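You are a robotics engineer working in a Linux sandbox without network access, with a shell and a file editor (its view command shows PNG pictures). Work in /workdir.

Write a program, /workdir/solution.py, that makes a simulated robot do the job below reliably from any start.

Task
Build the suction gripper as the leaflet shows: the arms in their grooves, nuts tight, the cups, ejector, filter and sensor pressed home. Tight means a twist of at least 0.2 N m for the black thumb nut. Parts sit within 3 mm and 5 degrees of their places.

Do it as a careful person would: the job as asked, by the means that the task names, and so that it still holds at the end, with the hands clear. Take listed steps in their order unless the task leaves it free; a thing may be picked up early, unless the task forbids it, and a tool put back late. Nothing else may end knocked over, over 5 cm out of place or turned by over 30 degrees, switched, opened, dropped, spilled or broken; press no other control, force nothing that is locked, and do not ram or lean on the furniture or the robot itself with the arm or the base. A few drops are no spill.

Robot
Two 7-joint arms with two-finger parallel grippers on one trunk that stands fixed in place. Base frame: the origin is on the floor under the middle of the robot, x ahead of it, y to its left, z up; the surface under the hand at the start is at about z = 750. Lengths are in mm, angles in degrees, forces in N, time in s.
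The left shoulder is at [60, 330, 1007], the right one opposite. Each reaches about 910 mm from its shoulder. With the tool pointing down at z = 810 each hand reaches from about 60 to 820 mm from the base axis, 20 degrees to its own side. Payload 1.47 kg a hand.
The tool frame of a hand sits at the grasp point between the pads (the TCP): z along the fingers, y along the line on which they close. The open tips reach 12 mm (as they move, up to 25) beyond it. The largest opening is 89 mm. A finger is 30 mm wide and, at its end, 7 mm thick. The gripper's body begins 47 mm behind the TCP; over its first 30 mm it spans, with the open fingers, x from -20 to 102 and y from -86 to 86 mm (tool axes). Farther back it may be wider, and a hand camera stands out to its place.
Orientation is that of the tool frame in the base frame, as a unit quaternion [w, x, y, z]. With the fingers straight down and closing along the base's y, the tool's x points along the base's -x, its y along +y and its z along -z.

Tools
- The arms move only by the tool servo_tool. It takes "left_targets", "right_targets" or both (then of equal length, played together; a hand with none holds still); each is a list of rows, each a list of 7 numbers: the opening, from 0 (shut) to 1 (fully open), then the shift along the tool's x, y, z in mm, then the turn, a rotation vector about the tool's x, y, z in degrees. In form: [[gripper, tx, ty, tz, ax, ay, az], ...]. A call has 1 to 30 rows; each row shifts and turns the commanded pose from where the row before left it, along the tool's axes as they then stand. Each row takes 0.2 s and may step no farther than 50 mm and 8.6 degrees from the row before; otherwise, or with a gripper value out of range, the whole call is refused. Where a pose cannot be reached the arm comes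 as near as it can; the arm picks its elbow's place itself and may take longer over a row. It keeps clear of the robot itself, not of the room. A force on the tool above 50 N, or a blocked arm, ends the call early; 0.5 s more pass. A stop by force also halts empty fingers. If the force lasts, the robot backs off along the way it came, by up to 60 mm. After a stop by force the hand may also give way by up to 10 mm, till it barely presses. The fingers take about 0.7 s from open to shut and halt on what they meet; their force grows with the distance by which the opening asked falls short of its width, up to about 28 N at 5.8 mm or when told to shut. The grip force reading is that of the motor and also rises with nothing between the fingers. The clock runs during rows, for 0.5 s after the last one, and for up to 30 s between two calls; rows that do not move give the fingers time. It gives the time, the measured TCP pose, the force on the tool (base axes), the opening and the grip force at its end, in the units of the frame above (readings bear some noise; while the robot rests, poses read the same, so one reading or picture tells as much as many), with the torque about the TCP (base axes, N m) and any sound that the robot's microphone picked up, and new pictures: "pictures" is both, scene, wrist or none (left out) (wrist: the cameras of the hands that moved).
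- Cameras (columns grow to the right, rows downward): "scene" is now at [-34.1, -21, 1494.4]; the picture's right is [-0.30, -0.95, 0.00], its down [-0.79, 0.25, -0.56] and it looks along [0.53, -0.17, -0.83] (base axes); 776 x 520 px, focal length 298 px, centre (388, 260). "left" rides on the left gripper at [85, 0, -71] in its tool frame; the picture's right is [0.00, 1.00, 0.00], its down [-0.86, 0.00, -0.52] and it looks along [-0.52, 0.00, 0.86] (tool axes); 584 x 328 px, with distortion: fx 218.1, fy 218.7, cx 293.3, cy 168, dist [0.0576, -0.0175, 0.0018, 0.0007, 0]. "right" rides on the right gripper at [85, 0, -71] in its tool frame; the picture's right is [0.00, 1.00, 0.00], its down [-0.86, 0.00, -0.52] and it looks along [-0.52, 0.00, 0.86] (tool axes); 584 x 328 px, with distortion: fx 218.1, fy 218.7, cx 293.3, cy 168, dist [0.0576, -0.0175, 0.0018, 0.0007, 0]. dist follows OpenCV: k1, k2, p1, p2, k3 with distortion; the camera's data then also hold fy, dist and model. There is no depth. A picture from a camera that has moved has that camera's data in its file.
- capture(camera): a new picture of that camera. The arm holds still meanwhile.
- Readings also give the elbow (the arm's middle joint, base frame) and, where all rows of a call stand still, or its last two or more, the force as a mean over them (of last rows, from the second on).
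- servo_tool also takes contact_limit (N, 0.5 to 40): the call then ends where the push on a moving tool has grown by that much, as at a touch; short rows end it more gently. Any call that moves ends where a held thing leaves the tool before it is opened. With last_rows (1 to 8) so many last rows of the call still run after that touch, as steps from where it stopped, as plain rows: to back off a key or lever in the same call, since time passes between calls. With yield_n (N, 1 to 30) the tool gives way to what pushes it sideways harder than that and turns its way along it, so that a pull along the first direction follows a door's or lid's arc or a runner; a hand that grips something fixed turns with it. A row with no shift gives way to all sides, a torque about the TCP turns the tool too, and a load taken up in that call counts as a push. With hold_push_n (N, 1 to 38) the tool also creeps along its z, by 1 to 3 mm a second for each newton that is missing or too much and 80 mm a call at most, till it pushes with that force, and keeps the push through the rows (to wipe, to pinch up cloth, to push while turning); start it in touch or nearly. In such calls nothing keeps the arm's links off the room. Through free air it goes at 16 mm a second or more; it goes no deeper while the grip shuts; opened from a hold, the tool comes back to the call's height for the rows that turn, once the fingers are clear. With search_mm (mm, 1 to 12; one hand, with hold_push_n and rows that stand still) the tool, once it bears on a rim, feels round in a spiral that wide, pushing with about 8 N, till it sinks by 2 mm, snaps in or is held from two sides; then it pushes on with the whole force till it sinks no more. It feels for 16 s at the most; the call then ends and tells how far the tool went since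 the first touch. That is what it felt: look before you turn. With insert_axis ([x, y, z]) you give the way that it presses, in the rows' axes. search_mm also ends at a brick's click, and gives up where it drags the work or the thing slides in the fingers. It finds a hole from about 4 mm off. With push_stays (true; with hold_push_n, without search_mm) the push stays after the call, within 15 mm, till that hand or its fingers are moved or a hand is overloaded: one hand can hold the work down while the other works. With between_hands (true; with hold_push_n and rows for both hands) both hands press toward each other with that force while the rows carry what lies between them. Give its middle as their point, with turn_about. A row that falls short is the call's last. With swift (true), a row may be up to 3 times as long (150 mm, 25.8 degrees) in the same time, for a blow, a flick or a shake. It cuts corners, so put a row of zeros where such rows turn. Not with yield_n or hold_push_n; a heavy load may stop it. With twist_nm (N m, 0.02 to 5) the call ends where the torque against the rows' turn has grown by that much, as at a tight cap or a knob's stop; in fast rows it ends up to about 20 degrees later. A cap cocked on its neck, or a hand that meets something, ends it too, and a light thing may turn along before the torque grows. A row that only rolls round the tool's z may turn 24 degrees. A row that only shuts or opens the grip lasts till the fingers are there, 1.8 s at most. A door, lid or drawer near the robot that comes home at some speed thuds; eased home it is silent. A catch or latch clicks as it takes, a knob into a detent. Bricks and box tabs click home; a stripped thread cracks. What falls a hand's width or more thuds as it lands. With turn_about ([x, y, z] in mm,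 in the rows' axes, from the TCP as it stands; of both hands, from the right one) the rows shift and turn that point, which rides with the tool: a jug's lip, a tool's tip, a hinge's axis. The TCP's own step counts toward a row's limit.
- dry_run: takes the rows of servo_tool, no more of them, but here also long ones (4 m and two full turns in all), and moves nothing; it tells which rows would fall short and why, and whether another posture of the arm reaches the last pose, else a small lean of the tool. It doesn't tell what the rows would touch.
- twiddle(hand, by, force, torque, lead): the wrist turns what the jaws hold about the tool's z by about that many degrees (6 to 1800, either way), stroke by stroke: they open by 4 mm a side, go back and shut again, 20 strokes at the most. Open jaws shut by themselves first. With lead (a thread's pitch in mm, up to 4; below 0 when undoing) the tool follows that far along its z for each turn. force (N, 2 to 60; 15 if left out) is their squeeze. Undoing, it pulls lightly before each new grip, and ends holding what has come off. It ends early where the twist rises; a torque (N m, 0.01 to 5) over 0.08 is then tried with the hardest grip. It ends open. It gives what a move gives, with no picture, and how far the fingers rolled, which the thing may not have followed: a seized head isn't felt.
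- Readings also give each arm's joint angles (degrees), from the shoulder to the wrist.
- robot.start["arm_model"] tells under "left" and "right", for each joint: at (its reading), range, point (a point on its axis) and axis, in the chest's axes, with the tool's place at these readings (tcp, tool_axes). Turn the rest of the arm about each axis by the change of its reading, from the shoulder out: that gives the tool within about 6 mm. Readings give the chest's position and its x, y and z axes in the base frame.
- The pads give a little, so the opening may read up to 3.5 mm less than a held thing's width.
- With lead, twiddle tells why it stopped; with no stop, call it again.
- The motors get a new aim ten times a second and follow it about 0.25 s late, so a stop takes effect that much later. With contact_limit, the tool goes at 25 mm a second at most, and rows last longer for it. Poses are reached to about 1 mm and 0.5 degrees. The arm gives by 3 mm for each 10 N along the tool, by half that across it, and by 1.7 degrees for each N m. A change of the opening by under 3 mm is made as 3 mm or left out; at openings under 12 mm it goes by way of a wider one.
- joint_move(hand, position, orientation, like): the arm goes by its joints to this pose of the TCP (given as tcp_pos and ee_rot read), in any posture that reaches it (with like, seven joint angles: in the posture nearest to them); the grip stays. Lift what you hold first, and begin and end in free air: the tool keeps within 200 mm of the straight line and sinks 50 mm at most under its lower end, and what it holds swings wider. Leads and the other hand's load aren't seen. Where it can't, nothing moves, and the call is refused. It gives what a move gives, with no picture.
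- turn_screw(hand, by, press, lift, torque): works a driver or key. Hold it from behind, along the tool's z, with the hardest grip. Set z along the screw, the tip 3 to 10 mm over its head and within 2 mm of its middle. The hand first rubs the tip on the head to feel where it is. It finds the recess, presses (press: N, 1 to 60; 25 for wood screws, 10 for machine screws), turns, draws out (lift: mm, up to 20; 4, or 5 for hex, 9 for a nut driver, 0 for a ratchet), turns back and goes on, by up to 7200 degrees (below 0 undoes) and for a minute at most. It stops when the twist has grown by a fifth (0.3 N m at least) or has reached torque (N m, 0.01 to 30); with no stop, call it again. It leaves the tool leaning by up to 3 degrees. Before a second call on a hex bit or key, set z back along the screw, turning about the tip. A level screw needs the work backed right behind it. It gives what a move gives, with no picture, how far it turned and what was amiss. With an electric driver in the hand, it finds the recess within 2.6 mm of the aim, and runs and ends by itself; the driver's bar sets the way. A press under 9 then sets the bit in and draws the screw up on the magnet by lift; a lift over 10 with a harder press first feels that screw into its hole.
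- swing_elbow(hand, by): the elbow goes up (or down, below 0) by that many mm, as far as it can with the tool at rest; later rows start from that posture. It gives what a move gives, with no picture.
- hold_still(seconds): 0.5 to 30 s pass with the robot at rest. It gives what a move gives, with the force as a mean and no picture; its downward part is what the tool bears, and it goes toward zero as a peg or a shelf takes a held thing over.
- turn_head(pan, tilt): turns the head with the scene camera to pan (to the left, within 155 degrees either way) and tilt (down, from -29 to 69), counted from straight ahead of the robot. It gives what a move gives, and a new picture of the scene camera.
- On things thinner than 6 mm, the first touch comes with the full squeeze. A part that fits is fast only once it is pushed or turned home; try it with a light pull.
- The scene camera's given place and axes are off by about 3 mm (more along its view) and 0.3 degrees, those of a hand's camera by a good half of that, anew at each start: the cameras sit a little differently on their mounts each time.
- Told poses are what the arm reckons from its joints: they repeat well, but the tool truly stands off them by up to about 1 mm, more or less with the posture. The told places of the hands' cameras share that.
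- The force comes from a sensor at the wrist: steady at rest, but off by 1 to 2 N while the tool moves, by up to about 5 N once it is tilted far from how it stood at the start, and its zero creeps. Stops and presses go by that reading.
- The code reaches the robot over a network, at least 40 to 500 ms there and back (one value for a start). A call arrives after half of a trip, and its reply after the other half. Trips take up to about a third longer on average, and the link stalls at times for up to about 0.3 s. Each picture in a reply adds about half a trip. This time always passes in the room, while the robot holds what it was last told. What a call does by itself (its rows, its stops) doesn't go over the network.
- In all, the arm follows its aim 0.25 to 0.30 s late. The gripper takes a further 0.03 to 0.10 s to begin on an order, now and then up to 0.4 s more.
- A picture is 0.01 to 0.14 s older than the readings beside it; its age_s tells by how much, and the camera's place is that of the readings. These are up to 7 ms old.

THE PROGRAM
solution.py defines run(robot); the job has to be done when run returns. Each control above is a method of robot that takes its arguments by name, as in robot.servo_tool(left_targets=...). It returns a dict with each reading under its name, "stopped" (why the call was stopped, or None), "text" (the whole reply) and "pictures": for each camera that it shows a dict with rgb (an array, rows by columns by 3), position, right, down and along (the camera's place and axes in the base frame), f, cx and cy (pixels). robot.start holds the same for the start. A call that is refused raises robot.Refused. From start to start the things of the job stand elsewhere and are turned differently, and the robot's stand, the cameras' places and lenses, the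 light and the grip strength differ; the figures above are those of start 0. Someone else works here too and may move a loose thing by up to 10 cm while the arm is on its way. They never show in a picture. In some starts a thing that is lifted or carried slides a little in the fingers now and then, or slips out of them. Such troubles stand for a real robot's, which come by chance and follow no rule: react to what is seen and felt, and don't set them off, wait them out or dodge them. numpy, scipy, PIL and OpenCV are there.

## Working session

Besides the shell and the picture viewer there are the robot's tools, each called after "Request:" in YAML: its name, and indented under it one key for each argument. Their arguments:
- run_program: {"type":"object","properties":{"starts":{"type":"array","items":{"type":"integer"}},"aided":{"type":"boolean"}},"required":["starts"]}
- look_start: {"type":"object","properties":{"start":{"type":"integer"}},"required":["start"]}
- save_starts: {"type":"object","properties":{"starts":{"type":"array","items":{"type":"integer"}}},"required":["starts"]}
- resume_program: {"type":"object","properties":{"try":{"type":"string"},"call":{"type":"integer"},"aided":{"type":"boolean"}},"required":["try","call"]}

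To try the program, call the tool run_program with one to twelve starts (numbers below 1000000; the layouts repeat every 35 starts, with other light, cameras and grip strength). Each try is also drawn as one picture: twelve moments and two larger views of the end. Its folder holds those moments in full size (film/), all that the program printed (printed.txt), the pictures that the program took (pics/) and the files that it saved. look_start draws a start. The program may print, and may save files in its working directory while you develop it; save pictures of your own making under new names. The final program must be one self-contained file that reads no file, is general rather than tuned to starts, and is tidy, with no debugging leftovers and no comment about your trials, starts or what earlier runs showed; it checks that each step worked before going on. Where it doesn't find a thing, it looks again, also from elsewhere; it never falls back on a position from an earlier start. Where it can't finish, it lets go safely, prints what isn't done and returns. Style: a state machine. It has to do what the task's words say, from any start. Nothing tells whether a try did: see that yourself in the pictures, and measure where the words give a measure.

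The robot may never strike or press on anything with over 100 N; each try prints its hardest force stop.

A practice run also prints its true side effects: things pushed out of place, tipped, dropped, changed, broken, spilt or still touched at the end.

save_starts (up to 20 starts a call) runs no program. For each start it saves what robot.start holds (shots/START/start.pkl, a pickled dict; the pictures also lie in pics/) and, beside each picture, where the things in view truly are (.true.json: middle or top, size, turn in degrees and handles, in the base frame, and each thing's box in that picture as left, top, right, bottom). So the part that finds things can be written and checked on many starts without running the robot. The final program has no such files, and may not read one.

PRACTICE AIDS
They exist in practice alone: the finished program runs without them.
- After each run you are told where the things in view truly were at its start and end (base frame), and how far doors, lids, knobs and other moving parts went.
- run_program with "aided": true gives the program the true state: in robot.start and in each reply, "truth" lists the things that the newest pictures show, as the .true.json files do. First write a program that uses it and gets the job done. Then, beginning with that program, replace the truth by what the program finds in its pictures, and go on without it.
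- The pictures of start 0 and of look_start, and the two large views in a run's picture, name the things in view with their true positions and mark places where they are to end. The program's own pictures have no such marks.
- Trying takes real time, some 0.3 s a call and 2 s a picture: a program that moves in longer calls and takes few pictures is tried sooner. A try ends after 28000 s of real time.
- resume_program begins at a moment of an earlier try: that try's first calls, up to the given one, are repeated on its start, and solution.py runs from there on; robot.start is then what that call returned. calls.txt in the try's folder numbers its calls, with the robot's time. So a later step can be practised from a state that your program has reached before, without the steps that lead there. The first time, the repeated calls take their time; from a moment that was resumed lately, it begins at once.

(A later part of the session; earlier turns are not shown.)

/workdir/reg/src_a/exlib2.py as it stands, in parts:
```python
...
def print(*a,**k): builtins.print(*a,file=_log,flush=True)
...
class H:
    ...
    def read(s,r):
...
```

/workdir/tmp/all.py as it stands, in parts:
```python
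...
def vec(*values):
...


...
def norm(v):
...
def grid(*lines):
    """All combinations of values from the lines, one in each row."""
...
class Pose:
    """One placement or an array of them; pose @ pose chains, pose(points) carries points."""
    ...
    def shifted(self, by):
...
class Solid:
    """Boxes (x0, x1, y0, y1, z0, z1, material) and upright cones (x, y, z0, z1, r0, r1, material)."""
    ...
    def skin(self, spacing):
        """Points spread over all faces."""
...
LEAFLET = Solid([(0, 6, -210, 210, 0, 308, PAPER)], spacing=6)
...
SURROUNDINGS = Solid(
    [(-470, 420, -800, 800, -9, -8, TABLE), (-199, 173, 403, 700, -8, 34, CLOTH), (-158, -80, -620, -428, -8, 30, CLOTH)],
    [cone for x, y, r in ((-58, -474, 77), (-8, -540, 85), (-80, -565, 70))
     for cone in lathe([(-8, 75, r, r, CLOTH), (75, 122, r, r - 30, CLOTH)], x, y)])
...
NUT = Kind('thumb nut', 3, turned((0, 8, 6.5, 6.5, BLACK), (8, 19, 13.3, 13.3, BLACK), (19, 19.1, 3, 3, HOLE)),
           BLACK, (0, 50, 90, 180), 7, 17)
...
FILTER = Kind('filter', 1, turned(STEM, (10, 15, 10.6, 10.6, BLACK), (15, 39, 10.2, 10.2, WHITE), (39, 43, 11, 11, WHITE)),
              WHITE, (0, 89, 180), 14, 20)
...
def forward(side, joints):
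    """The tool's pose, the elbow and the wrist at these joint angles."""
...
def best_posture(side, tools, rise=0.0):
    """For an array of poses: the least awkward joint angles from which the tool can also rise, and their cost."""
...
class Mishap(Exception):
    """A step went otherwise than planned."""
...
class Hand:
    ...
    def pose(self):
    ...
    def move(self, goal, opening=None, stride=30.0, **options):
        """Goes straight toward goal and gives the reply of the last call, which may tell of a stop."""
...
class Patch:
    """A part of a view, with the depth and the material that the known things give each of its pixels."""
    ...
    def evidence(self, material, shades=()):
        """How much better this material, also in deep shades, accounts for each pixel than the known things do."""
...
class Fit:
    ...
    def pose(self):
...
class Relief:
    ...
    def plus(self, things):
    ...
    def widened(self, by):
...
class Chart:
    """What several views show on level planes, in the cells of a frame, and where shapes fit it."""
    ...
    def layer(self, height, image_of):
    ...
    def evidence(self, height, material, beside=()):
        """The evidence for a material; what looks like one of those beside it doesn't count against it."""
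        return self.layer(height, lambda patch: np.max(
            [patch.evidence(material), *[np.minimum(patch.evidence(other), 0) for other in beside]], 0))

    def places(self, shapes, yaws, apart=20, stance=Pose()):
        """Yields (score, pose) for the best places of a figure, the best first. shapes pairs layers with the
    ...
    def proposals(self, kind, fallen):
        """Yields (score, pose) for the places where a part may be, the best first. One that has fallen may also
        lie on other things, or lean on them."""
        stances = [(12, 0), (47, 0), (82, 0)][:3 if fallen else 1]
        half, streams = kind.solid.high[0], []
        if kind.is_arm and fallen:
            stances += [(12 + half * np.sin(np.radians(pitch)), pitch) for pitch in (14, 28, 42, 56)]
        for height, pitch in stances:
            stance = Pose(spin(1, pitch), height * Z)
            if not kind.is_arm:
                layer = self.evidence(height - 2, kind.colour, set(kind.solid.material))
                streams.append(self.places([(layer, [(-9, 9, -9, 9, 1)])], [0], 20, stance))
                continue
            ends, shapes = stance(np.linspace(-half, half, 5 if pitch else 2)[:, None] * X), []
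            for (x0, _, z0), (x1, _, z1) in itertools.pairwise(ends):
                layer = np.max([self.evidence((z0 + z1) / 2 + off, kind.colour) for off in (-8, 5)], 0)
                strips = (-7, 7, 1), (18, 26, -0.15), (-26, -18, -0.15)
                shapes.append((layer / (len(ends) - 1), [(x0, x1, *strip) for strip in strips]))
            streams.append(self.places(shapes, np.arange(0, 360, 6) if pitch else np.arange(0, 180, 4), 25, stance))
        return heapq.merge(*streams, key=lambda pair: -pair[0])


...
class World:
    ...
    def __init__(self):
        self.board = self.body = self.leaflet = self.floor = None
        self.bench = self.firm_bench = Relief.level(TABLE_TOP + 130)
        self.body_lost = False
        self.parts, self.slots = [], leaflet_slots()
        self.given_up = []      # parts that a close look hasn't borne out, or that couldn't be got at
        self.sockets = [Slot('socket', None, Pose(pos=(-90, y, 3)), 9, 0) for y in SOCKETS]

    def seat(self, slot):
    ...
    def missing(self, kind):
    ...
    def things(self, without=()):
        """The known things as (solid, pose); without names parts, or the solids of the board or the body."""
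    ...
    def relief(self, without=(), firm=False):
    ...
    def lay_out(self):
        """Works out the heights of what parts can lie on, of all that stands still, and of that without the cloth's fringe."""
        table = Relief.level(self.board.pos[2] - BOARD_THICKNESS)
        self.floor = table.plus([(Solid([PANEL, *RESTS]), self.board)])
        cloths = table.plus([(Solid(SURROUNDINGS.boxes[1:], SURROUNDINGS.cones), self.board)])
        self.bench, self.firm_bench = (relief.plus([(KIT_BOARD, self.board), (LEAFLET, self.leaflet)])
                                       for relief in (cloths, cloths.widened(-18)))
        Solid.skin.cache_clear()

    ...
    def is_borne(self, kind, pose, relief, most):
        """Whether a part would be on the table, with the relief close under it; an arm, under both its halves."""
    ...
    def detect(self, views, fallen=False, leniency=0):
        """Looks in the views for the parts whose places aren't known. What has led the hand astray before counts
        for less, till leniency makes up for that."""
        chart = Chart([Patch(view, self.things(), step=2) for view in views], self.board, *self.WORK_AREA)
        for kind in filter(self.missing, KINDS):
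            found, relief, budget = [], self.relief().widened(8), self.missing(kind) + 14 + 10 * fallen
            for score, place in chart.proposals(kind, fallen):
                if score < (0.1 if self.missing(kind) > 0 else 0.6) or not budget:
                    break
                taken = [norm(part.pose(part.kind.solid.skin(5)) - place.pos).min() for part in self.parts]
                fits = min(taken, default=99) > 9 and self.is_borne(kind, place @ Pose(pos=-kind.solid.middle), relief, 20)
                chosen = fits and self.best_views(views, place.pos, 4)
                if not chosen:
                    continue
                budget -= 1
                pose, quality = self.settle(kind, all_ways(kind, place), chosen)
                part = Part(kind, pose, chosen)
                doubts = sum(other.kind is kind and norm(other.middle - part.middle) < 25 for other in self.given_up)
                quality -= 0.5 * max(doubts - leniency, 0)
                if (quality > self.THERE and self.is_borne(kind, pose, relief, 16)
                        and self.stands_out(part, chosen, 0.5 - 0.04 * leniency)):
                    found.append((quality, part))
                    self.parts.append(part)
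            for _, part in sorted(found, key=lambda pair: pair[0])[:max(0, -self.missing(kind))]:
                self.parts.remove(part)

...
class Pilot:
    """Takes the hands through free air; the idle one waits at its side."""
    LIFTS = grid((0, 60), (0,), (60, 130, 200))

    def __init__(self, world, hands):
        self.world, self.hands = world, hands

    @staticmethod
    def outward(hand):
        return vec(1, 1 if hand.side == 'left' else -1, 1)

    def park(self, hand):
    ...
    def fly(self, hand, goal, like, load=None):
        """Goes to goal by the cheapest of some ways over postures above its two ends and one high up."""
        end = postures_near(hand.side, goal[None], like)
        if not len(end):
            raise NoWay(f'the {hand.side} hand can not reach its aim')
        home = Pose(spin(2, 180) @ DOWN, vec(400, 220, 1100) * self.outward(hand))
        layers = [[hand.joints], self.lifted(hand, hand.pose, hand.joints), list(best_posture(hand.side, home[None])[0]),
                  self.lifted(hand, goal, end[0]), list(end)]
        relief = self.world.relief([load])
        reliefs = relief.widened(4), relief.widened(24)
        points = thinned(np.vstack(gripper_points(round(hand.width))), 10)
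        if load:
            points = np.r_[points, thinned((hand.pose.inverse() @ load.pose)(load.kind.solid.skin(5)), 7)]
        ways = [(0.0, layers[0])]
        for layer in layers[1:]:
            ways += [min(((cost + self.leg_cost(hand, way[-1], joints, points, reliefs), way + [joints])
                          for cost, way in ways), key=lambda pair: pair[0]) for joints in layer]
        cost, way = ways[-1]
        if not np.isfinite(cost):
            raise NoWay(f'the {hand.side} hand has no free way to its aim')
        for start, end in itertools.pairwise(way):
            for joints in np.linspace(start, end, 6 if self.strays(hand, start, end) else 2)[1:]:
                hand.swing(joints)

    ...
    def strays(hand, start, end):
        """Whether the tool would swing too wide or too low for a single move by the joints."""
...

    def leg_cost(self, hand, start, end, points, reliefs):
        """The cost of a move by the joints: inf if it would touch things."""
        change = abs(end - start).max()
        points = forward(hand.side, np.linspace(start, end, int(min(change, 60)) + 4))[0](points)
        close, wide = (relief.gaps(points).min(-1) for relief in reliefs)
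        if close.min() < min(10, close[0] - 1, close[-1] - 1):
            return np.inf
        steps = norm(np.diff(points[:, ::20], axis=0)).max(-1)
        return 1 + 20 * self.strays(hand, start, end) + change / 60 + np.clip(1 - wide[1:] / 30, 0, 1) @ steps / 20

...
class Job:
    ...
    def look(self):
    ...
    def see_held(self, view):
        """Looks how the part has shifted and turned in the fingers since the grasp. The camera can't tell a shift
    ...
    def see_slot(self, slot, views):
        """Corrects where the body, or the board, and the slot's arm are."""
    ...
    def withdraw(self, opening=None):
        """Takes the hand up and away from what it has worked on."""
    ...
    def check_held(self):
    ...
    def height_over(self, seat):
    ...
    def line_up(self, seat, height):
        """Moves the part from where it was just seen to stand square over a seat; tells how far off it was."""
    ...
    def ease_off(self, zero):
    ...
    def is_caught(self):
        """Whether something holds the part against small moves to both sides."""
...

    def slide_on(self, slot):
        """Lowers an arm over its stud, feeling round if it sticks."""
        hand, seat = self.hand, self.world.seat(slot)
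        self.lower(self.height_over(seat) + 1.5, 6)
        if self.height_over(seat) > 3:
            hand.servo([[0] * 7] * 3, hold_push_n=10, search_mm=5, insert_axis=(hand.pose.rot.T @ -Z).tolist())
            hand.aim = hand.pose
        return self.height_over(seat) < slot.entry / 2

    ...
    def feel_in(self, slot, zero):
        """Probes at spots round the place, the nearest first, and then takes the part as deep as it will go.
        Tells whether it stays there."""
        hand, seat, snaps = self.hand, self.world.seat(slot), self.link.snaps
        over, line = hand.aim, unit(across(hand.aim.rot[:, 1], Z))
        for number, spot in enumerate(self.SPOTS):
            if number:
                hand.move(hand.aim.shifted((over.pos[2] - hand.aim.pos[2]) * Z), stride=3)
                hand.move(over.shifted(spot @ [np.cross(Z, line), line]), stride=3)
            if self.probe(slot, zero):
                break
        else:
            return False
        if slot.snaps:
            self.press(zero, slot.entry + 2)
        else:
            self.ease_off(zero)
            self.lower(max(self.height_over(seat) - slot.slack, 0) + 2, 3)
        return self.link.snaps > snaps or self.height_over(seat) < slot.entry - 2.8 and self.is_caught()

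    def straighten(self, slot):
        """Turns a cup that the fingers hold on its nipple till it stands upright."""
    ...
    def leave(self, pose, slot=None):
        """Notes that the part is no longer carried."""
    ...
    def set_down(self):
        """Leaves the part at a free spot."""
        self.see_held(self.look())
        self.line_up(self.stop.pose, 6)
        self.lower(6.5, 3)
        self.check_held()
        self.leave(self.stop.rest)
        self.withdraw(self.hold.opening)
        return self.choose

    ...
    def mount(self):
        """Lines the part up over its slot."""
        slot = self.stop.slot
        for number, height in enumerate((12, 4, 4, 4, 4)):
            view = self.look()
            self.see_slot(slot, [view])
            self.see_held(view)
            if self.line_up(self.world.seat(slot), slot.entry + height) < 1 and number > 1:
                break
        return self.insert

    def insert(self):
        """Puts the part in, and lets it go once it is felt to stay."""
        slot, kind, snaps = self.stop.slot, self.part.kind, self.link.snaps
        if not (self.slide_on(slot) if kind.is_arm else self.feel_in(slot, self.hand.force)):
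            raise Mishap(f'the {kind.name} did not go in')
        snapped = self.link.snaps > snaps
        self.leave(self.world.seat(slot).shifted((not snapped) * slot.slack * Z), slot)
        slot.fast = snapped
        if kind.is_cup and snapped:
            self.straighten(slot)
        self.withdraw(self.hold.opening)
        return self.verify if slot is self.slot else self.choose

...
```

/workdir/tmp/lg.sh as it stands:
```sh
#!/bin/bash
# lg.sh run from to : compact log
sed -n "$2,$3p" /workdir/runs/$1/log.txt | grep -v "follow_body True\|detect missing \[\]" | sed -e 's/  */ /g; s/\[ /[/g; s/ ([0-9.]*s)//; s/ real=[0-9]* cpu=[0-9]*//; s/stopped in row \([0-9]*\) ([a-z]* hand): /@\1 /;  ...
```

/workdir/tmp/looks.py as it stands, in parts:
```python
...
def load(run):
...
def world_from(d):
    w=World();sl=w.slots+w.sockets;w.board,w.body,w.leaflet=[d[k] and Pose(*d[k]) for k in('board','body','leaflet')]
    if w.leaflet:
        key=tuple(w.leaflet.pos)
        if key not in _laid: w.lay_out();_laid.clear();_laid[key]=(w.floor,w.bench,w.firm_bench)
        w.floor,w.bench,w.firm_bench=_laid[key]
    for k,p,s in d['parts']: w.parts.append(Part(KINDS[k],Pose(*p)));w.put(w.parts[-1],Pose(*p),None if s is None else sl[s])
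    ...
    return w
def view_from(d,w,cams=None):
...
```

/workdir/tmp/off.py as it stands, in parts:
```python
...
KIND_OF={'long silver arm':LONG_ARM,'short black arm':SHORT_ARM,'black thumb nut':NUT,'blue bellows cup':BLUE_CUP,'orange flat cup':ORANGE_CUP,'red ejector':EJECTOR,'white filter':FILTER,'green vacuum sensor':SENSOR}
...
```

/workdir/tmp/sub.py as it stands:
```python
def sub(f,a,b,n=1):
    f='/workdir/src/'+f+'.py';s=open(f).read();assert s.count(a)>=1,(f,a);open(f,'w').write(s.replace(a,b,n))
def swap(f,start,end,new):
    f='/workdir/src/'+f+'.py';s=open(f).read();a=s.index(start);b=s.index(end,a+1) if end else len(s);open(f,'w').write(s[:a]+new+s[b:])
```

View /workdir/tmp/o.png

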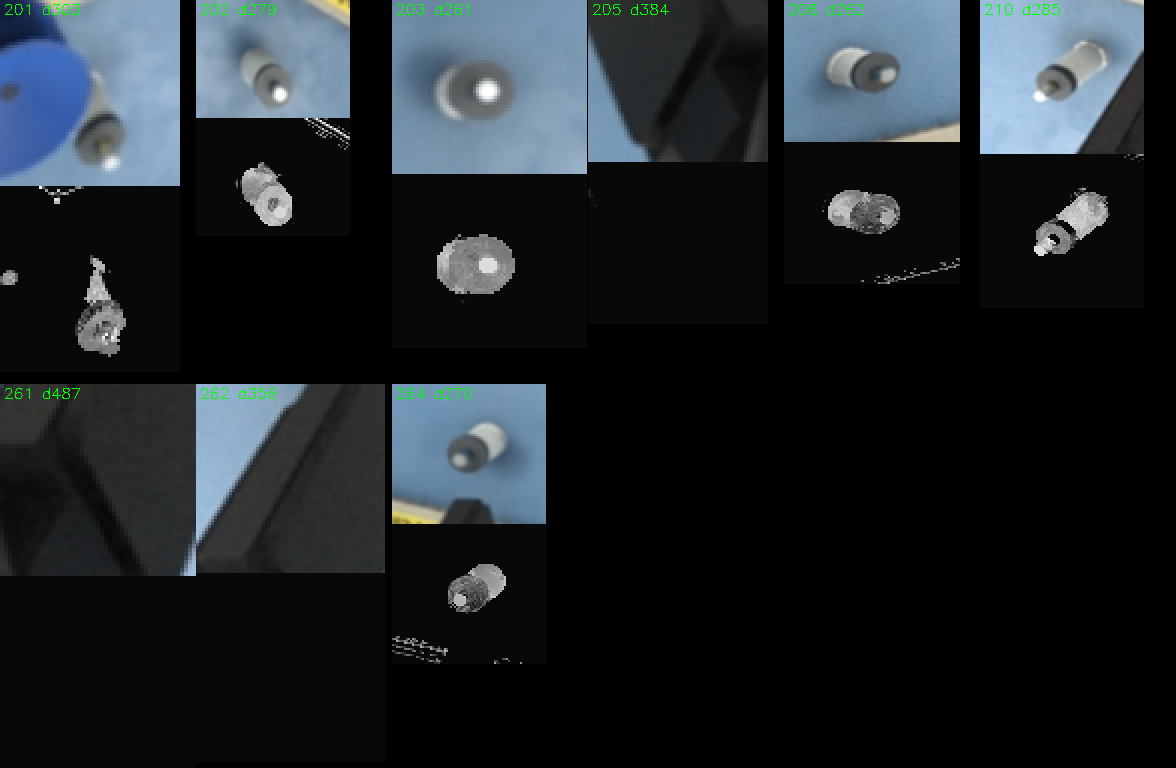

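```bash
cd /workdir && python - <<'E'
exec(open('/workdir/tmp/sub.py').read())
sub('e_world',"        self.board = self.body = self.leaflet = self.floor = None\n","        self.board = self.body = self.leaflet = self.floor = self.cloths = None\n")
sub('e_world',"        cloths = table.plus([(Solid(SURROUNDINGS.boxes[1:], SURROUNDINGS.cones), self.board)])","        self.cloths = table.plus([(Solid(SURROUNDINGS.boxes[1:], SURROUNDINGS.cones), self.board)])")
sub('e_world',"for relief in (cloths, cloths.widened(-18)))","for relief in (self.cloths, self.cloths.widened(-18)))")
sub('e_world',"            found, relief, budget = [], self.relief().widened(8), self.missing(kind) + 14 + 10 * fallen\n",
"            relief = self.cloths.plus(self.things([SURROUNDINGS, LEAFLET])).widened(8)\n            found, budget = [], self.missing(kind) + 14 + 10 * fallen\n")
E
sed -i 's/(w.floor,w.bench,w.firm_bench)/(w.floor,w.bench,w.firm_bench,w.cloths)/; s/        w.floor,w.bench,w.firm_bench=/        w.floor,w.bench,w.firm_bench,w.cloths=/' tmp/looks.py
cat > tmp/t28.py <<'E'
# rank of the true place among proposals, for dull small parts, over tours (survey + search)
exec(open('/workdir/tmp/off.py').read());exec(open('/workdir/tmp/looks.py').read())
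res={}
for f in sorted(glob.glob('runs/%s/looks.pkl'%sys.argv[1])):
    run=f.split('/')[1];L=load(run);seqs=[]
    for n,d in enumerate(L):
        if d['state']=='search':
            if seqs and seqs[-1][-1]==n-1: seqs[-1].append(n)
            else: seqs.append([n])
    groups=[g[-10:] if len(g)>4 else g[-2:] for g in seqs][:9]
    for g in groups:
        S=[L[n] for n in g];w=world_from(S[-1]);ks=[k for k in(NUT,FILTER) if w.missing(k)]
        if not ks: continue
        V=[view_from(d,w) for d in S];ch=Chart([Patch(v,w.things(),step=2) for v in V],w.board,*w.WORK_AREA);relief=w.cloths.plus(w.things([SURROUNDINGS,LEAFLET])).widened(8)
        for k in ks:
            T=[vec(*t['centre']) for d in S for t in d['truth'] or [] if KIND_OF.get(t['name']) is k and 'centre' in t and not any(p.kind is k and norm(p.middle-t['centre'])<12 for p in w.parts)]
            if not T: continue
            out=[]
            for cap,box in (-3,9),(0,9),(1,9),(3,9),(-3,7),(0,7),(1,7),(3,7):
                ev=lambda p:np.max([p.evidence(k.colour),*[np.minimum(p.evidence(o),cap) for o in set(k.solid.material)]],0)
                st=[ch.places([(ch.layer(h-2,ev),[(-box,box,-box,box,1)])],[0],20,Pose(pos=h*Z)) for h in(12,47,82)];r=0;got='  -      '
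                for s,pl in heapq.merge(*st,key=lambda p:-p[0]):
                    if s<-.3 or r>60: break
                    if not w.is_borne(k,pl@Pose(pos=-k.solid.middle),relief,20) or min([norm(p.pose(p.kind.solid.skin(5))-pl.pos).min() for p in w.parts])<9: continue
                    if norm((T-pl.pos)*(1,1,.6)).min()<16: got='%3d %5.2f'%(r,s);break
                    r+=1
                out.append(got)
            print('%-12s %3d %2d %-6s'%(run,g[0],len(g),k.name[-6:]),' |'.join(out),flush=True)
E
(python tmp/t28.py '014_start*' > reg/t28.txt 2>&1 &); python tmp/t28.py '017_start*'; sleep 20; cat reg/t28.txt
```

```text
017_start10  131  2 filter   0  2.02 |  0  2.02 |  0  2.02 |  0  2.02 |  0  2.40 |  0  2.40 |  0  2.40 |  0  2.40
017_start10  137  2 filter   0  1.87 |  0  1.87 |  0  1.87 |  0  1.87 |  0  2.31 |  0  2.31 |  0  2.31 |  0  2.31
017_start10  201 10 filter   1  0.13 |  1  0.39 |  2  0.84 |  1  1.86 |  1  0.56 |  1  0.83 |  1  1.24 |  1  2.42
017_start10  241 10 filter   0  0.21 |  0  0.41 |  1  0.82 |  1  1.85 |  7  0.40 |  6  0.59 |  5  1.04 |  3  2.43
017_start10  260 10 filter   -       |  2  0.10 |  4  0.53 |  0  1.71 |  2  0.44 |  3  0.53 |  5  0.90 |  0  2.24
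017_start19   47  2 mb nut   0  2.49 |  0  2.49 |  0  2.50 |  0  2.59 |  0  2.53 |  0  2.53 |  0  2.55 |  0  2.75
017_start25   38  2 mb nut   0  2.06 |  0  2.06 |  0  2.08 |  0  2.21 |  1  2.36 |  1  2.36 |  0  2.38 |  0  2.53
017_start25  157 10 filter   1  1.85 |  1  1.86 |  1  1.86 |  1  1.86 |  0  2.33 |  0  2.33 |  0  2.33 |  1  2.33
017_start25  176  2 filter   3  0.71 |  2  0.86 |  2  0.94 | 16  1.08 |  1  1.62 |  1  1.70 |  0  1.73 | 11  1.74
017_start25  181  2 filter   0  1.24 |  0  1.24 |  0  1.32 |  1  1.70 |  0  1.93 |  0  1.93 |  0  1.99 |  0  2.49
017_start28   45  2 mb nut   1  1.63 |  1  1.63 |  1  1.64 |  1  1.66 |  0  2.11 |  0  2.12 |  0  2.13 |  0  2.14
017_start28   50  2 mb nut   0  1.42 |  0  1.42 |  0  1.42 |  0  1.43 |  0  2.35 |  0  2.35 |  0  2.35 |  0  2.39
017_start28  156  2 filter   0  1.91 |  0  1.91 |  0  1.91 |  2  1.98 |  0  2.37 |  0  2.37 |  0  2.37 |  1  2.39
017_start29   42  2 mb nut   0  2.42 |  0  2.42 |  0  2.43 |  0  2.51 |  0  2.55 |  0  2.55 |  0  2.56 |  0  2.75
017_start31  150  2 filter   0  1.99 |  0  2.16 |  0  2.17 |  0  2.22 |  0  2.45 |  0  2.46 |  0  2.47 |  0  2.57
017_start7    46  2 mb nut   0  2.46 |  0  2.46 |  0  2.47 |  0  2.57 |  0  2.68 |  0  2.68 |  0  2.70 |  0  2.78
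014_start13  155  2 filter   0  1.31 |  0  1.36 |  0  1.49 |  2  1.82 |  0  1.92 |  0  1.93 |  0  1.99 |  2  2.42
014_start16   10 10 filter   0  1.90 |  0  1.90 |  0  1.90 |  0  1.96 |  1  1.56 |  1  1.62 |  1  1.70 |  3  1.91
014_start27  145  2 filter   0  1.38 |  0  1.40 |  0  1.59 |  2  2.05 |  0  2.03 |  0  2.03 |  0  2.10 |  2  2.53
014_start30   10 10 filter   0  1.84 |  0  1.84 |  0  1.85 |  0  2.09 |  0  2.21 |  0  2.21 |  0  2.21 |  1  2.27
014_start30  175 10 mb nut   8  0.78 |  8  0.79 |  8  0.83 | 14  0.83 | 12  1.04 | 12  1.06 | 13  1.09 | 12  1.33
014_start32   66  2 mb nut   0  2.55 |  0  2.55 |  0  2.57 |  0  2.66 |  0  2.58 |  0  2.58 |  0  2.61 |  0  2.77
014_start34  173  2 filter  12  1.47 | 12  1.48 | 12  1.50 | 12  1.57 | 14  1.57 | 14  1.57 | 14  1.57 | 20  1.59
014_start34  186  2 filter   1  1.61 |  0  1.84 |  0  1.89 |  0  2.11 |  1  2.09 |  1  2.09 |  1  2.09 |  2  2.44
014_start34  208 10 filter  39  1.25 | 36  1.33 | 35  1.39 | 29  1.60 | 32  1.63 | 33  1.63 | 32  1.63 | 35  1.72
014_start34  226 10 filter  28  1.21 | 25  1.28 | 25  1.33 | 15  1.66 | 37  1.31 | 37  1.33 | 36  1.35 | 14  1.82
014_start34  243 10 filter  27  1.16 | 25  1.27 | 18  1.39 | 10  1.71 | 15  1.65 | 15  1.66 | 13  1.69 | 12  1.87
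014_start34  260 10 filter  31  1.31 | 27  1.41 | 23  1.49 | 21  1.61 | 25  1.64 | 25  1.66 | 25  1.67 | 18  1.86
014_start35   10 10 filter   3  1.44 |  0  1.65 |  0  1.71 |  0  1.82 |  1  2.01 |  1  2.02 |  1  2.02 |  2  2.08
014_start35  153  2 mb nut   0  1.83 |  0  1.84 |  0  1.87 |  0  1.99 |  1  2.33 |  1  2.40 |  1  2.41 |  1  2.56
014_start35  175 10 mb nut   0  1.81 |  0  1.81 |  0  1.82 |  0  2.05 |  2  1.93 |  2  1.94 |  2  1.94 |  2  2.25
014_start36   55  2 mb nut   7  1.34 |  7  1.34 |  7  1.35 |  5  1.59 |  5  1.80 |  5  1.80 |  5  1.80 |  3  1.89
014_start36   60  2 mb nut   -       |  -       |  -       |  -       |  -       |  -       |  -       |  -      
014_start36   65  2 mb nut   -       |  -       |  -       |  -       |  -       |  -       |  -       |  -      
014_start36   70  2 mb nut   -       |  -       |  -       |  -       |  -       |  -       |  -       |  -      
014_start36   79 10 mb nut   0  1.66 |  0  1.66 |  0  1.68 |  0  1.74 |  0  1.93 |  0  1.94 |  0  1.95 |  0  2.02
014_start46  150  2 filter   0  1.39 |  0  1.40 |  0  1.46 |  3  1.55 |  0  1.87 |  0  1.87 |  0  1.93 |  3  2.01
014_start46  163  2 filter   0  1.34 |  0  1.40 |  0  1.52 |  2  1.80 |  1  1.48 |  1  1.48 |  1  1.61 |  3  1.99
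014_start46  183 10 filter   1  0.68 |  1  0.95 |  0  1.14 |  3  1.58 |  3  0.99 |  2  1.16 |  1  1.31 |  5  1.83
```

```bash
cd /workdir && python - <<'E'
exec(open('/workdir/tmp/sub.py').read())
sub('e_world','''        """The evidence for a material; what looks like one of those beside it doesn't count against it."""''','''        """The evidence for a material; what looks like one of those beside it counts a little, too."""''')
sub('e_world',"np.minimum(patch.evidence(other), 0)","np.minimum(patch.evidence(other), 1)")
sub('e_world',"[(-9, 9, -9, 9, 1)])], [0], 20, stance)","[(-7, 7, -7, 7, 1)])], [0], 20, stance)")
sub('e_world',"self.missing(kind) + 14 + 10 * fallen\n","self.missing(kind) + 14 + 10 * (fallen + leniency)\n")
# cups must be fast before they are let go
sub('g_job',"    def slide_on(self, slot):",
'''    def is_fast(self, zero):
        """Whether the part stays against a light pull."""
        self.hand.move(self.hand.aim.shifted(self.hand.compliance @ (6 * Z)), stride=1)
        pull = (zero - self.hand.force)[2]
        self.ease_off(zero)
        return pull > 3

    def slide_on(self, slot):''')
sub('g_job',"        return self.link.snaps > snaps or self.height_over(seat) < slot.entry - 2.8 and self.is_caught()\n",
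'''        if self.link.snaps > snaps:
            return True
        return self.is_fast(zero) if self.part.kind.is_cup else self.height_over(seat) < slot.entry - 2.8 and self.is_caught()
''')
swap('g_job',"        snapped = self.link.snaps > snaps\n","        self.withdraw(self.hold.opening)\n        return self.verify if slot is self.slot",
'''        fast = kind.is_cup or self.link.snaps > snaps
        self.leave(self.world.seat(slot).shifted((not fast) * slot.slack * Z), slot)
        slot.fast = fast
        if kind.is_cup:
            self.straighten(slot)
''')
swap('g_job',"        slot = self.stop.slot\n        for number, height","            if self.line_up(self.world.seat(slot), slot.entry + height)",
'''        slot, grasped = self.stop.slot, self.grasped
        for number, height in enumerate((12, 4, 4, 4, 4)):
            view = self.look()
            self.check_held()
            self.see_slot(slot, [view])
            self.see_held(view)
            if self.grasped is not grasped:
                raise Mishap(f'the {self.part.kind.name} has turned in the fingers')
''')
# carry low
sub('f_plan',"    LIFTS = grid((0, 60), (0,), (60, 130, 200))\n","    LIFTS = grid((0, 60), (0,), (35, 70, 130, 200))\n")
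sub('f_plan',"            ways += [min(((cost + self.leg_cost(hand, way[-1], joints, points, reliefs), way + [joints])",
"            ways += [min(((cost + self.leg_cost(hand, way[-1], joints, points, reliefs, bool(load)), way + [joints])")
swap('f_plan',"    def leg_cost(self","        close, wide =",
'''    def leg_cost(self, hand, start, end, points, reliefs, loaded):
        """The cost of a move by the joints: inf if it would touch things. A load is best carried low."""
        change = abs(end - start).max()
        tools = forward(hand.side, np.linspace(start, end, int(min(change, 60)) + 4))[0]
        points, risen = tools(points), np.maximum(np.diff(tools.pos[:, 2]), 0).sum()
''')
sub('f_plan',"        return 1 + 20 * self.strays(hand, start, end) + change / 60 + np.clip(1 - wide[1:] / 30, 0, 1) @ steps / 20",
"        crowded = np.clip(1 - wide[1:] / 30, 0, 1) @ steps\n        return 1 + 20 * self.strays(hand, start, end) + change / 60 + crowded / 20 + loaded * risen / 30")
E
cat tmp/t16.py; (python tmp/t21.py '014_start*' > reg/t21_b14.txt 2>&1 &)
```

```text
exec(open('/workdir/tmp/off.py').read());exec(open('/workdir/tmp/looks.py').read())
d=pickle.load(open('runs/014_start13/state_627.pkl','rb'));w=world_from(d);rng=np.random.default_rng(1)
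class H:
    side='right';width=44
    def swing(s,j): s.n+=1
    @property
    def pose(s): return forward('right',s.joints)[0]
def rand():
    while True:
        t=Pose(spin(2,rng.uniform(0,360))@spin(1,rng.uniform(0,60))@spin(2,rng.uniform(0,360))@DOWN,vec(rng.uniform(350,750),rng.uniform(-450,150),rng.uniform(850,930)))
        j,c=best_posture('right',t[None])
        if c[0]<10 and Room(w,[]).gaps(t[None],44,False,20)[0]>20: return t,j[0]
bad=0;N=[];t0=time.time()
for i in range(120):
    h=H();h.n=0;h.joints=rand()[1];g,j=rand()
    try: Pilot(w,{}).fly(h,g,j);N.append(h.n)
    except NoWay: bad+=1;print(h.joints.round(),j.round())
print(bad,np.bincount(N),time.time()-t0)
```

```bash
cd /workdir && cat > tmp/t29.py <<'E'
exec(open('/workdir/tmp/off.py').read());exec(open('/workdir/tmp/looks.py').read())
class H:
    def swing(s,j): s.way.append(j)
    @property
    def pose(s): return forward(s.side,s.joints)[0]
out=[]
for f in sorted(glob.glob('runs/017_start2*/looks.pkl')):
    run=f.split('/')[1];L=load(run)
    for n,d in enumerate(L[:-1]):
        if d['state']!='carry' or L[n+1]['state'] not in('mount','set_down'): continue
        w=world_from(d);a,b=view_from(d,w).tool,view_from(L[n+1],w).tool;row=[]
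        ja,jb=best_posture(d['side'],a[None])[0][0],best_posture(d['side'],b[None])[0][0]
        for loaded in 0,1:
            h=H();h.side,h.width,h.joints,h.way=d['side'],d['width'],ja,[ja];P=Pilot(w,{})
            P.leg_cost=lambda *x:Pilot.leg_cost(P,*x[:-1],loaded)
            t=time.time()
            try: P.fly(h,b,jb,w.parts[d['part']])
            except NoWay: print('noway');continue
            z=np.concatenate([forward(h.side,np.linspace(p,q,20))[0].pos[:,2] for p,q in itertools.pairwise(h.way)])
            row+=[len(h.way)-1,z.max()-max(z[0],z[-1]),time.time()-t]
        out.append(row)
out=np.array(out);print(out.mean(0),np.percentile(out,90,axis=0),out.max(0))
E
python tmp/t29.py
```

```text
[ 1.95 96.28  0.25  2.13 42.89  0.25] [  3.   200.     0.33   3.   130.     0.3 ] [  3.   261.93   0.38   3.   251.55   0.37]
```

```bash
cd /workdir && for r in runs/017_start*; do echo "$(basename $r): $(grep -n '^PRINT' $r/log.txt | grep -v 'in place' | sed -e 's/PRINT //' | cut -c1-110 | tr '\n' '|' | cut -c1-700) $(tail -1 $r/log.txt)"; done
```

```text
017_start10: 1018:The filter is not where it was. |1063:The filter is not where it was. |1125:the filter met nothing at its place. |1155:the filter met nothing at its place. |1375:The filter is not where it was. |1398:There is no way to take the filter where it lies. |1513:The filter is not where it was. |1586:Not done: filter, sensor. | END t=2295 real=4387 cpu=224
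017_start12: 526:the left arm was stopped on its way: stopped (left hand): the held thing left the tool; the commanded pose|1320:The gripper is built. | END t=1651 real=3334 cpu=134
017_start19: 316:the thumb nut is not in the fingers. |1201:The gripper is built. | END t=1547 real=3100 cpu=114
017_start2: 644:the blue cup is not in the fingers. |1239:The gripper is built. | END t=1513 real=3104 cpu=114
017_start21: 197:the right hand was held back. |1382:The gripper is built. | END t=2036 real=3855 cpu=164
017_start25: 246:the thumb nut is not in the fingers. |1146:The filter is not where it was. |1272:The filter is not in its place. |1307:the left hand was held back. |1310:the left hand was held back. |1313:the left hand was held back. |1554:The gripper is built. | END t=2052 real=3960 cpu=168
017_start28: 294:the left arm was stopped on its way: stopped (left hand): the held thing left the tool; the commanded pose|335:the thumb nut is not in the fingers. |1064:the left arm was stopped on its way: stopped (left hand): the held thing left the tool; the commanded pos|1223:the right arm was stopped on its way: stopped (right hand): the held thing left the tool; the commanded p|1438:The gripper is built. | END t=1988 real=3829 cpu=161
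017_start29: 296:the thumb nut is not in the fingers. |1034:the right arm was stopped on its way: stopped (right hand): the held thing left the tool; the commanded p|1341:The gripper is built. | END t=1926 real=3624 cpu=141
017_start31: 69:the fingers met something 5 mm short of the long arm. |120:the left arm was stopped on its way: stopped (left hand): the held thing left the tool; the commanded pose|167:the right arm was stopped on its way: stopped (right hand): the held thing left the tool; the commanded po|539:joint_move was refused: it found no way there; nothing moved. |1177:the left arm was stopped on its way: stopped (left hand): the held thing left the tool; the commanded pos|1385:The gripper is built. | END t=1742 real=3458 cpu=148
017_start33: 188:the long arm is not in the fingers. |1367:The gripper is built. | END t=1703 real=3471 cpu=165
017_start67: 158:the left arm was stopped on its way: stopped (left hand): the held thing left the tool; the commanded pose|305:the right arm was stopped on its way: stopped (right hand): the held thing left the tool; the commanded po|331:There is no way to take the short arm where it lies. |442:The short arm is not where it was. |498:There is no way to take the short arm where it lies. |540:The short arm is not where it was. |603:The short arm is not where it was. |625:There is no way to take the short arm where it lies. |660:There is no way to take the short arm where it lies. |703:The short arm is not where it was. |730:The short arm is not where it was. |759:The short arm is not where it was. |768:th END t=1062 real=1824 cpu=245
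017_start7: 318:the thumb nut is not in the fingers. |880:the orange cup did not go in. |944:The far cup of the middle arm is not in its place. |1035:There is no way to take the orange cup where it lies. |1064:There is no way to take the orange cup where it lies. |1091:There is no way to take the orange cup where it lies. |1122:There is no way to take the orange cup where it lies. |1151:There is no way to take the orange cup where it lies. |1181:There is no way to take the orange cup where it lies. |1210:There is no way to take the orange cup where it lies. |1239:There is no way to take the orange cup where it lies. |1266:There is no way to take the orange cup where it lies. |1295:There is no way to tak END t=1743 real=3547 cpu=126
```

```bash
cd /workdir && tmp/lg.sh 017_start31 52 80 170; echo ...; tmp/lg.sh 017_start31 528 552 170; echo; tmp/lg.sh 017_start33 172 190 170; echo; tmp/lg.sh 017_start25 1285 1325 170; cat reg/t21_b14.txt
```

```text
 #38 r n5 d[-0. -0. -6.5] T1.6 p [402.5 -308. 779.4] F [0. -0.1 -0.3] w 17.5 
 #39 r n1 d[0. 0. 0.] T1.1 p [402.5 -307.9 779.5] F [0. -0.1 -0.1] w 39.5 
 #40 r n5 d[1.6 0. 14.9] T1.7 p [404.3 -308.2 794.3] F [0. 0. -0.2] w 39.5 
 #41 r n8 d[4.2 0. 39.8] T2.2 p [408.1 -307.6 833.7] F [-0.2 -0.1 0. ] w 39.5 
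CHOOSE t=90 call=41
 pick long arm [590.5 274. 772.3] -> left arm stages 3: left c39.9 lean 21 alpha 30 roll -0 open 27 at [512.3 282.3 798.1]
APPROACH t=90 call=41
 #42 joint r T10.2 p [299.3 -560.4 1079.8] F [0.1 0.1 -0.5] w 39.5 
 #43 joint l T3.3 p [512.4 282.7 853. ] F [0.4 1. 0.9] w 88.9 
 #44 l n1 d[0. 0. 0.] T1.4 p [512.3 282.6 852.9] F [0.4 0.7 0.8] w 27.0 
 #45 look 13
 refresh long arm True est [590.3 274. 771.9] tilt 51.7 yaw 0.5 | true err [-0.7 -0. -0.1] tilt 48 yaw 90.0
 pick long arm [590.3 274. 771.9] -> left arm stages 3: left c37.3 lean 22 alpha 30 roll -0 open 27 at [512.1 282.8 797.7]
GRASP t=105 call=45
 #46 l n1 d[-0. 0.6 -0.5] T2.0 p [512.4 282.8 852.9] F [0.5 1.1 0.4] w 27.0 
 #47 l n9 d[0.1 0. -45. ] T2.5 p [512.5 283.2 808. ] F [0.4 1.1 0.6] w 27.0 
 #48 l n7 d[0. 0. -10.] T1.9 p [512.8 282.8 802.3] F [0.2 0.7 0.6] w 27.0 @6 TOUCH
PRINT the fingers met something 5 mm short of the long arm. 
RECOVER t=112 call=48
 #49 l n6 d[0. 0. 15.] T1.8 p [512.8 283.4 817.1] F [0.4 1.1 0.5] w 27.0 
 #50 l n8 d[0.1 0. 40. ] T2.3 p [512.2 283.3 857.1] F [0.2 0.8 0.7] w 27.0 
CHOOSE t=116 call=50
 pick long arm [590.3 274. 771.9] -> left arm stages 3: left c37.6 lean 22 alpha 30 roll -0 open 27 at [668.2 280.4 799.5]
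APPROACH t=116 call=50
 #51 joint l T7.6 p [667.7 280.6 854.6] F [0.5 0.9 0.8] w 27.0 
 #52 look 14
 refresh long arm True est [589.8 274.2 772. ] tilt 50.1 yaw 0.4 | true err [-1.2 -0.8 -0. ] tilt 48 yaw 90.0
 pick long arm [589.8 274.2 772. ] -> left arm stages 3: left c37.2 lean 20 alpha 30 roll -0 open 27 at [667.5 279.8 800.1]
GRASP t=123 call=52
...
 #306 r n1 d[-1.3 0.1 -0.5] T1.8 p [504.8 -127.9 845.9] F [0. -0.7 0.4] w 48.6 
 #307 r n9 d[0. 0. -45.] T2.5 p [504.9 -127.9 801.2] F [-0.3 -0.9 0.5] w 48.6 
 #308 r n7 d[0. 0. -10.] T2.0 p [504.9 -127.9 791.6] F [-0.1 -0.5 0.6] w 48.6 
 #309 r n1 d[0. 0. 0.] T1.3 p [504.9 -127.9 791.5] F [0.1 -0.5 0.6] w 25.8 
 #310 r n5 d[-0. -0. 15.] T1.7 p [505.3 -127.8 805.8] F [-0.2 -0.9 0.1] w 25.8 
 #311 r n8 d[-0. -0. 40.] T2.3 p [505.4 -127.7 845.9] F [-0.2 -0.8 0. ] w 25.8 
CARRY t=851 call=311
 #312 look 74
 trace thumb nut q1.7 est [515.2 -123.5 823.8] tilt 51.3 yaw -160.6 | true err [-1.8 -0.5 -0.2] tilt 52 yaw -104.0
 place middle nut tilt 0 right c3.7 lean 15 alpha 15 roll 0 open 49 at [629.6 -122.6 870.5]
 #313 joint r T2.3 p [450.6 -152.9 905.5] F [0.1 -0.7 0.3] w 25.8 
PRINT joint_move was refused: it found no way there; nothing moved. 
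RECOVER t=853 call=316
 #317 r n5 d[0. -0. 15.] T2.0 p [450.4 -152.5 921.4] F [0. -0.7 -0.1] w 25.8 
 #318 r n8 d[0. -0. 40.] T2.2 p [451. -152.9 960.3] F [-0.6 -0.8 0.3] w 25.8 
CARRY t=857 call=318
 #319 look 75
 trace thumb nut q1.9 est [461. -148.8 938.3] tilt 51.3 yaw -160.8 | true err [-2. -0.8 0.3] tilt 52 yaw -104.0
 place middle nut tilt 0 right c4.3 lean 15 alpha 15 roll 0 open 49 at [632.2 -112.8 870.4]
 #320 joint r T2.3 p [550. -103.7 1107.5] F [0. -0.8 0.1] w 25.8 
 #322 joint r T1.2 p [589.2 -109.6 1158.9] F [-0.1 -0.8 0. ] w 25.8 
 #323 joint r T2.0 p [626.6 -128.5 1186.7] F [-0.4 -0.5 0.3] w 25.8 
 #324 joint r T2.8 p [684.4 -163.2 1148.8] F [-0.2 -0.9 0.2] w 25.8 
 #325 joint r T1.5 p [692. -158.4 1032.3] F [-0.2 -1.1 0.3] w 25.8 
 #326 joint r T1.5 p [632.3 -113.2 910.2] F [-0.1 -0.1 0.2] w 25.8 

 #108 l n5 d[-0. 0. 15.] T1.6 p [261.6 -69.3 814.3] F [0.1 -0.1 0.1] w 41.6 
 #109 l n8 d[-0. 0. 40.] T2.2 p [261.2 -69.9 854.5] F [0.1 -0.1 -0.1] w 41.6 
CHOOSE t=202 call=109
 pick long arm [340. -50. 773.6] -> right arm stages 1: right c8.9 lean 0 alpha 0 roll 0 open 42 at [340. -50. 782.6]
APPROACH t=202 call=109
 #110 joint l T3.5 p [299.7 560. 1080.4] F [0. -0.1 0.3] w 41.6 
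 #111 joint r T2.6 p [339.8 -50. 837.7] F [-0.2 0.4 0.3] w 40.0 
 #112 r n1 d[0. 0. 0.] T1.4 p [339.9 -50.2 837.9] F [0.1 0.2 0.2] w 42.9 
 #113 look 27
 refresh long arm True est [333. -32.3 779.6] tilt 14.3 yaw 15.9 | true err [-3. -4.3 7.6] tilt 0 yaw 106.0
 pick long arm [333. -32.3 779.6] -> right arm stages 1: right c8.2 lean 14 alpha 0 roll -14 open 42 at [333.3 -34.5 788.3]
GRASP t=210 call=113
 #114 r n4 d[-2.6 3.3 3.7] T2.3 p [337.5 -47.1 842.4] F [0. 0.6 0.1] w 42.9 
 #115 r n9 d[-3.1 10.5 -43.6] T2.4 p [334.1 -36.3 798.1] F [0.1 0.3 0.5] w 42.9 
 #116 r n7 d[-0.7 2.3 -9.7] T2.1 p [333.4 -34.7 789.2] F [0. 0.3 0.5] w 42.9 
 #117 r n1 d[0. 0. 0.] T1.2 p [333.4 -34.9 789.6] F [-0.1 -0.3 1.9] w 0.0 
PRINT the long arm is not in the fingers. 
RECOVER t=218 call=117
LET_GO t=218 call=117

 #739 joint l T2.0 p [533.2 116.2 1057. ] F [-0.6 0.7 0. ] w 88.8 
 #740 joint l T2.4 p [530.7 -8.4 911.2] F [-0.4 0.7 0. ] w 88.8 
 #741 look 177
 detect missing [('filter', 1)]
 detect missing [('filter', 1)]
CHOOSE t=1779 call=741
 pick filter [614. 35.7 848.2] -> filter stages 1: left c7.1 lean 0 alpha 0 roll 0 open 44 at [614. 35.7 868.7]
APPROACH t=1779 call=741
 #742 joint l T5.1 p [481.7 26.8 1111. ] F [-0.2 0.6 0.4] w 88.8 
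 #743 joint l T3.3 p [613.8 35.3 924. ] F [-0.4 0.5 0.1] w 88.8 
 #744 l n1 d[0. 0. 0.] T1.4 p [613.8 35.6 924.3] F [-0.3 0.6 0.3] w 44.0 
 #745 look 178
 refresh filter True est [616.1 31.3 857.5] tilt 1.0 yaw -72.5 | true err [2.1 -4.7 9.5] tilt 0 yaw -101.0
 pick filter [616.1 31.3 857.5] -> filter stages 1: left c4.7 lean 1 alpha 0 roll 0 open 44 at [616.2 31. 878. ]
GRASP t=1788 call=745
 #746 l n1 d[2.2 -4.7 9.2] T2.2 p [616. 31.2 933.3] F [-0.4 0.9 0.4] w 44.0 
 #747 l n9 d[0. 0. -45.] T2.6 p [615.9 31.1 887.2] F [-0.7 0.6 0.7] w 44.0 
 #748 l n7 d[0. 0. -10.] T2.1 p [616.3 31. 878.2] F [-0.3 0.9 0.8] w 44.0 
 #749 l n1 d[0. 0. 0.] T1.2 p [616.3 31.1 878.2] F [-0.7 0.7 0.6] w 21.6 
 #750 l n5 d[0. -0. 15.] T1.5 p [616.1 31.6 879.8] F [-2. 1.4 2.5] w 21.6 @4 TOUCH
PRINT the left hand was held back. 
RECOVER t=1798 call=750
 #751 l n6 d[-0. -0. 15.] T1.7 p [615.7 31.9 880.4] F [-1.5 1.5 1.4] w 21.6 @5 TOUCH
PRINT the left hand was held back. 
RECOVER t=1800 call=751
 #752 l n6 d[-0. -0. 15.] T1.7 p [616.7 29.9 887.1] F [-1.5 0.7 5.3] w 21.6 heard: pop | @5 TOUCH
PRINT the left hand was held back. 
RECOVER t=1801 call=752
 #753 l n5 d[-0.1 -0. 15. ] T1.8 p [616.3 30.8 896.6] F [-0.4 0.9 0.2] w 21.6 
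 #754 l n9 d[-0.2 -0.1 40. ] T2.5 p [615.9 31.3 935.9] F [-0.4 0.4 0.3] w 21.6 
LAY_DOWN t=1806 call=754
 #755 joint l T1.5 p [562.7 59.7 995.8] F [-0.4 0.5 0.1] w 21.6 
 #756 joint l T1.6 p [399.4 -0.5 853.4] F [-0.3 0.8 0.3] w 21.6 
LET_GO t=1809 call=756
 #757 l n30 d[0. -0. -45.] T6.8 p [400.1 0.2 808.1] F [-0.5 0.7 0. ] w 21.6 
 #758 l n30 d[0. -0. -45.] T2.1 p [399.6 0.7 800.9] F [-0.7 0.2 1. ] w 21.6 @7 TOUCH
 #759 l n1 d[0. 0. 0.] T1.4 p [399.6 0.7 800.9] F [-0.4 0.4 0.4] w 44.5 
 #760 l n5 d[-0. -0. 15.] T1.7 p [399.5 0.8 815.9] F [-0.6 0.6 0.5] w 44.5 
 #761 l n9 d[-0. -0. 40.] T2.6 p [399.8 0.8 855.7] F [-0.7 0.7 0.4] w 44.5 
014_start13 15 38s 
014_start16 15 32s 
```

```bash
cd /workdir && ls runs/017_start2 | grep -v state_ ; ls runs/017_start2/film runs/017_start2/pics | head -30; cat runs/017_start2/printed.txt | head; ls tmp | tr '\n' ' '; du -sh runs; df -h /workdir | tail -1
```

```text
calls.txt
film
film.png
log.txt
looks.pkl
pics
printed.txt
solution.py
runs/017_start2/film:
00_0s.png
01_59s.png
02_82s.png
03_118s.png
04_168s.png
05_240s.png
06_357s.png
07_635s.png
08_939s.png
09_1219s.png
10_1356s.png
11_1513s.png

runs/017_start2/pics:
000_left.json
000_left.png
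000_right.json
000_right.png
000_scene.json
000_scene.png
004_left.json
004_left.png
007_left.json
007_left.png
009_left.json
009_left.png
011_left.json
011_left.png
014_left.json
the blue cup is not in the fingers.
The gripper is built.
a.txt a_geom_old.py all.py b.txt bodies.pkl bodyfit.pkl build.py close.py colsamples.pkl crop.py dimfit.py ev.py ex1.py ex2.py ex3.py ex4.py ex5.py ex6.py ex7.py f_black_nut.png f_blue_cup.png f_green_sensor.png f_orange_cup.png f_red_ejector.png f_white_filter.png g.png g2.png grid.py gt.py held.py learn.py lg.sh looks.py m0.png m1.png mats.py mem.txt mock.py mock_exp.py mont.py mounts.py o.png off.py opt.txt p1.txt p2.txt plan.py rec.py shots.py show.py sub.py surv.py t.py t1.py t10.py t11.py t12.py t13.py t14.py t14_014_start13.pkl t14_014_start34.pkl t15.py t16.py t17.py t18.py t19.py t2.py t20.py t21.py t22.py t22_a.pkl t22_b.pkl t23.py t24.py t25.py t26.py t27.py t28.py t29.py t3.py t4.py t5.py t6.py t6_a.pkl t6_b.pkl t7.py t8.py t9.py tab.py truth0.pkl unused.txt z_exp_015.py 4.7G	runs
/dev/vda        252G  6.4G   75G   8% /
```

```bash
cd /workdir && python tmp/t13.py '017_start*'; cat reg/t21_b14.txt
```

```text
017_start25 178 filter True [ 1.71 -4.21  8.93] tilt 0 est 2
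017_start29 85 blue cup PHANTOM [ 339.16 -356.33  763.05]
017_start31 73 thumb nut True [-3.84 -1.91  0.36] tilt 52 est 41
017_start33 27 long arm True [-5.54 -4.93  6.56] tilt 0 est 17
017_start67 35 long arm True [-0.61  1.34 -5.69] tilt 8 est 5
017_start67 163 short arm PHANTOM [ 160.98 -276.57  759.84]
Counter({('there', 'good'): 247, ('none', np.False_): 7, ('there', 'bad'): 4, ('none', True): 2}) 147.3800127506256
014_start13 15 38s 
014_start16 15 32s 
014_start20 15 27s 
014_start27 15 35s 
014_start30 15 44s 
014_start32 15 41s 
```

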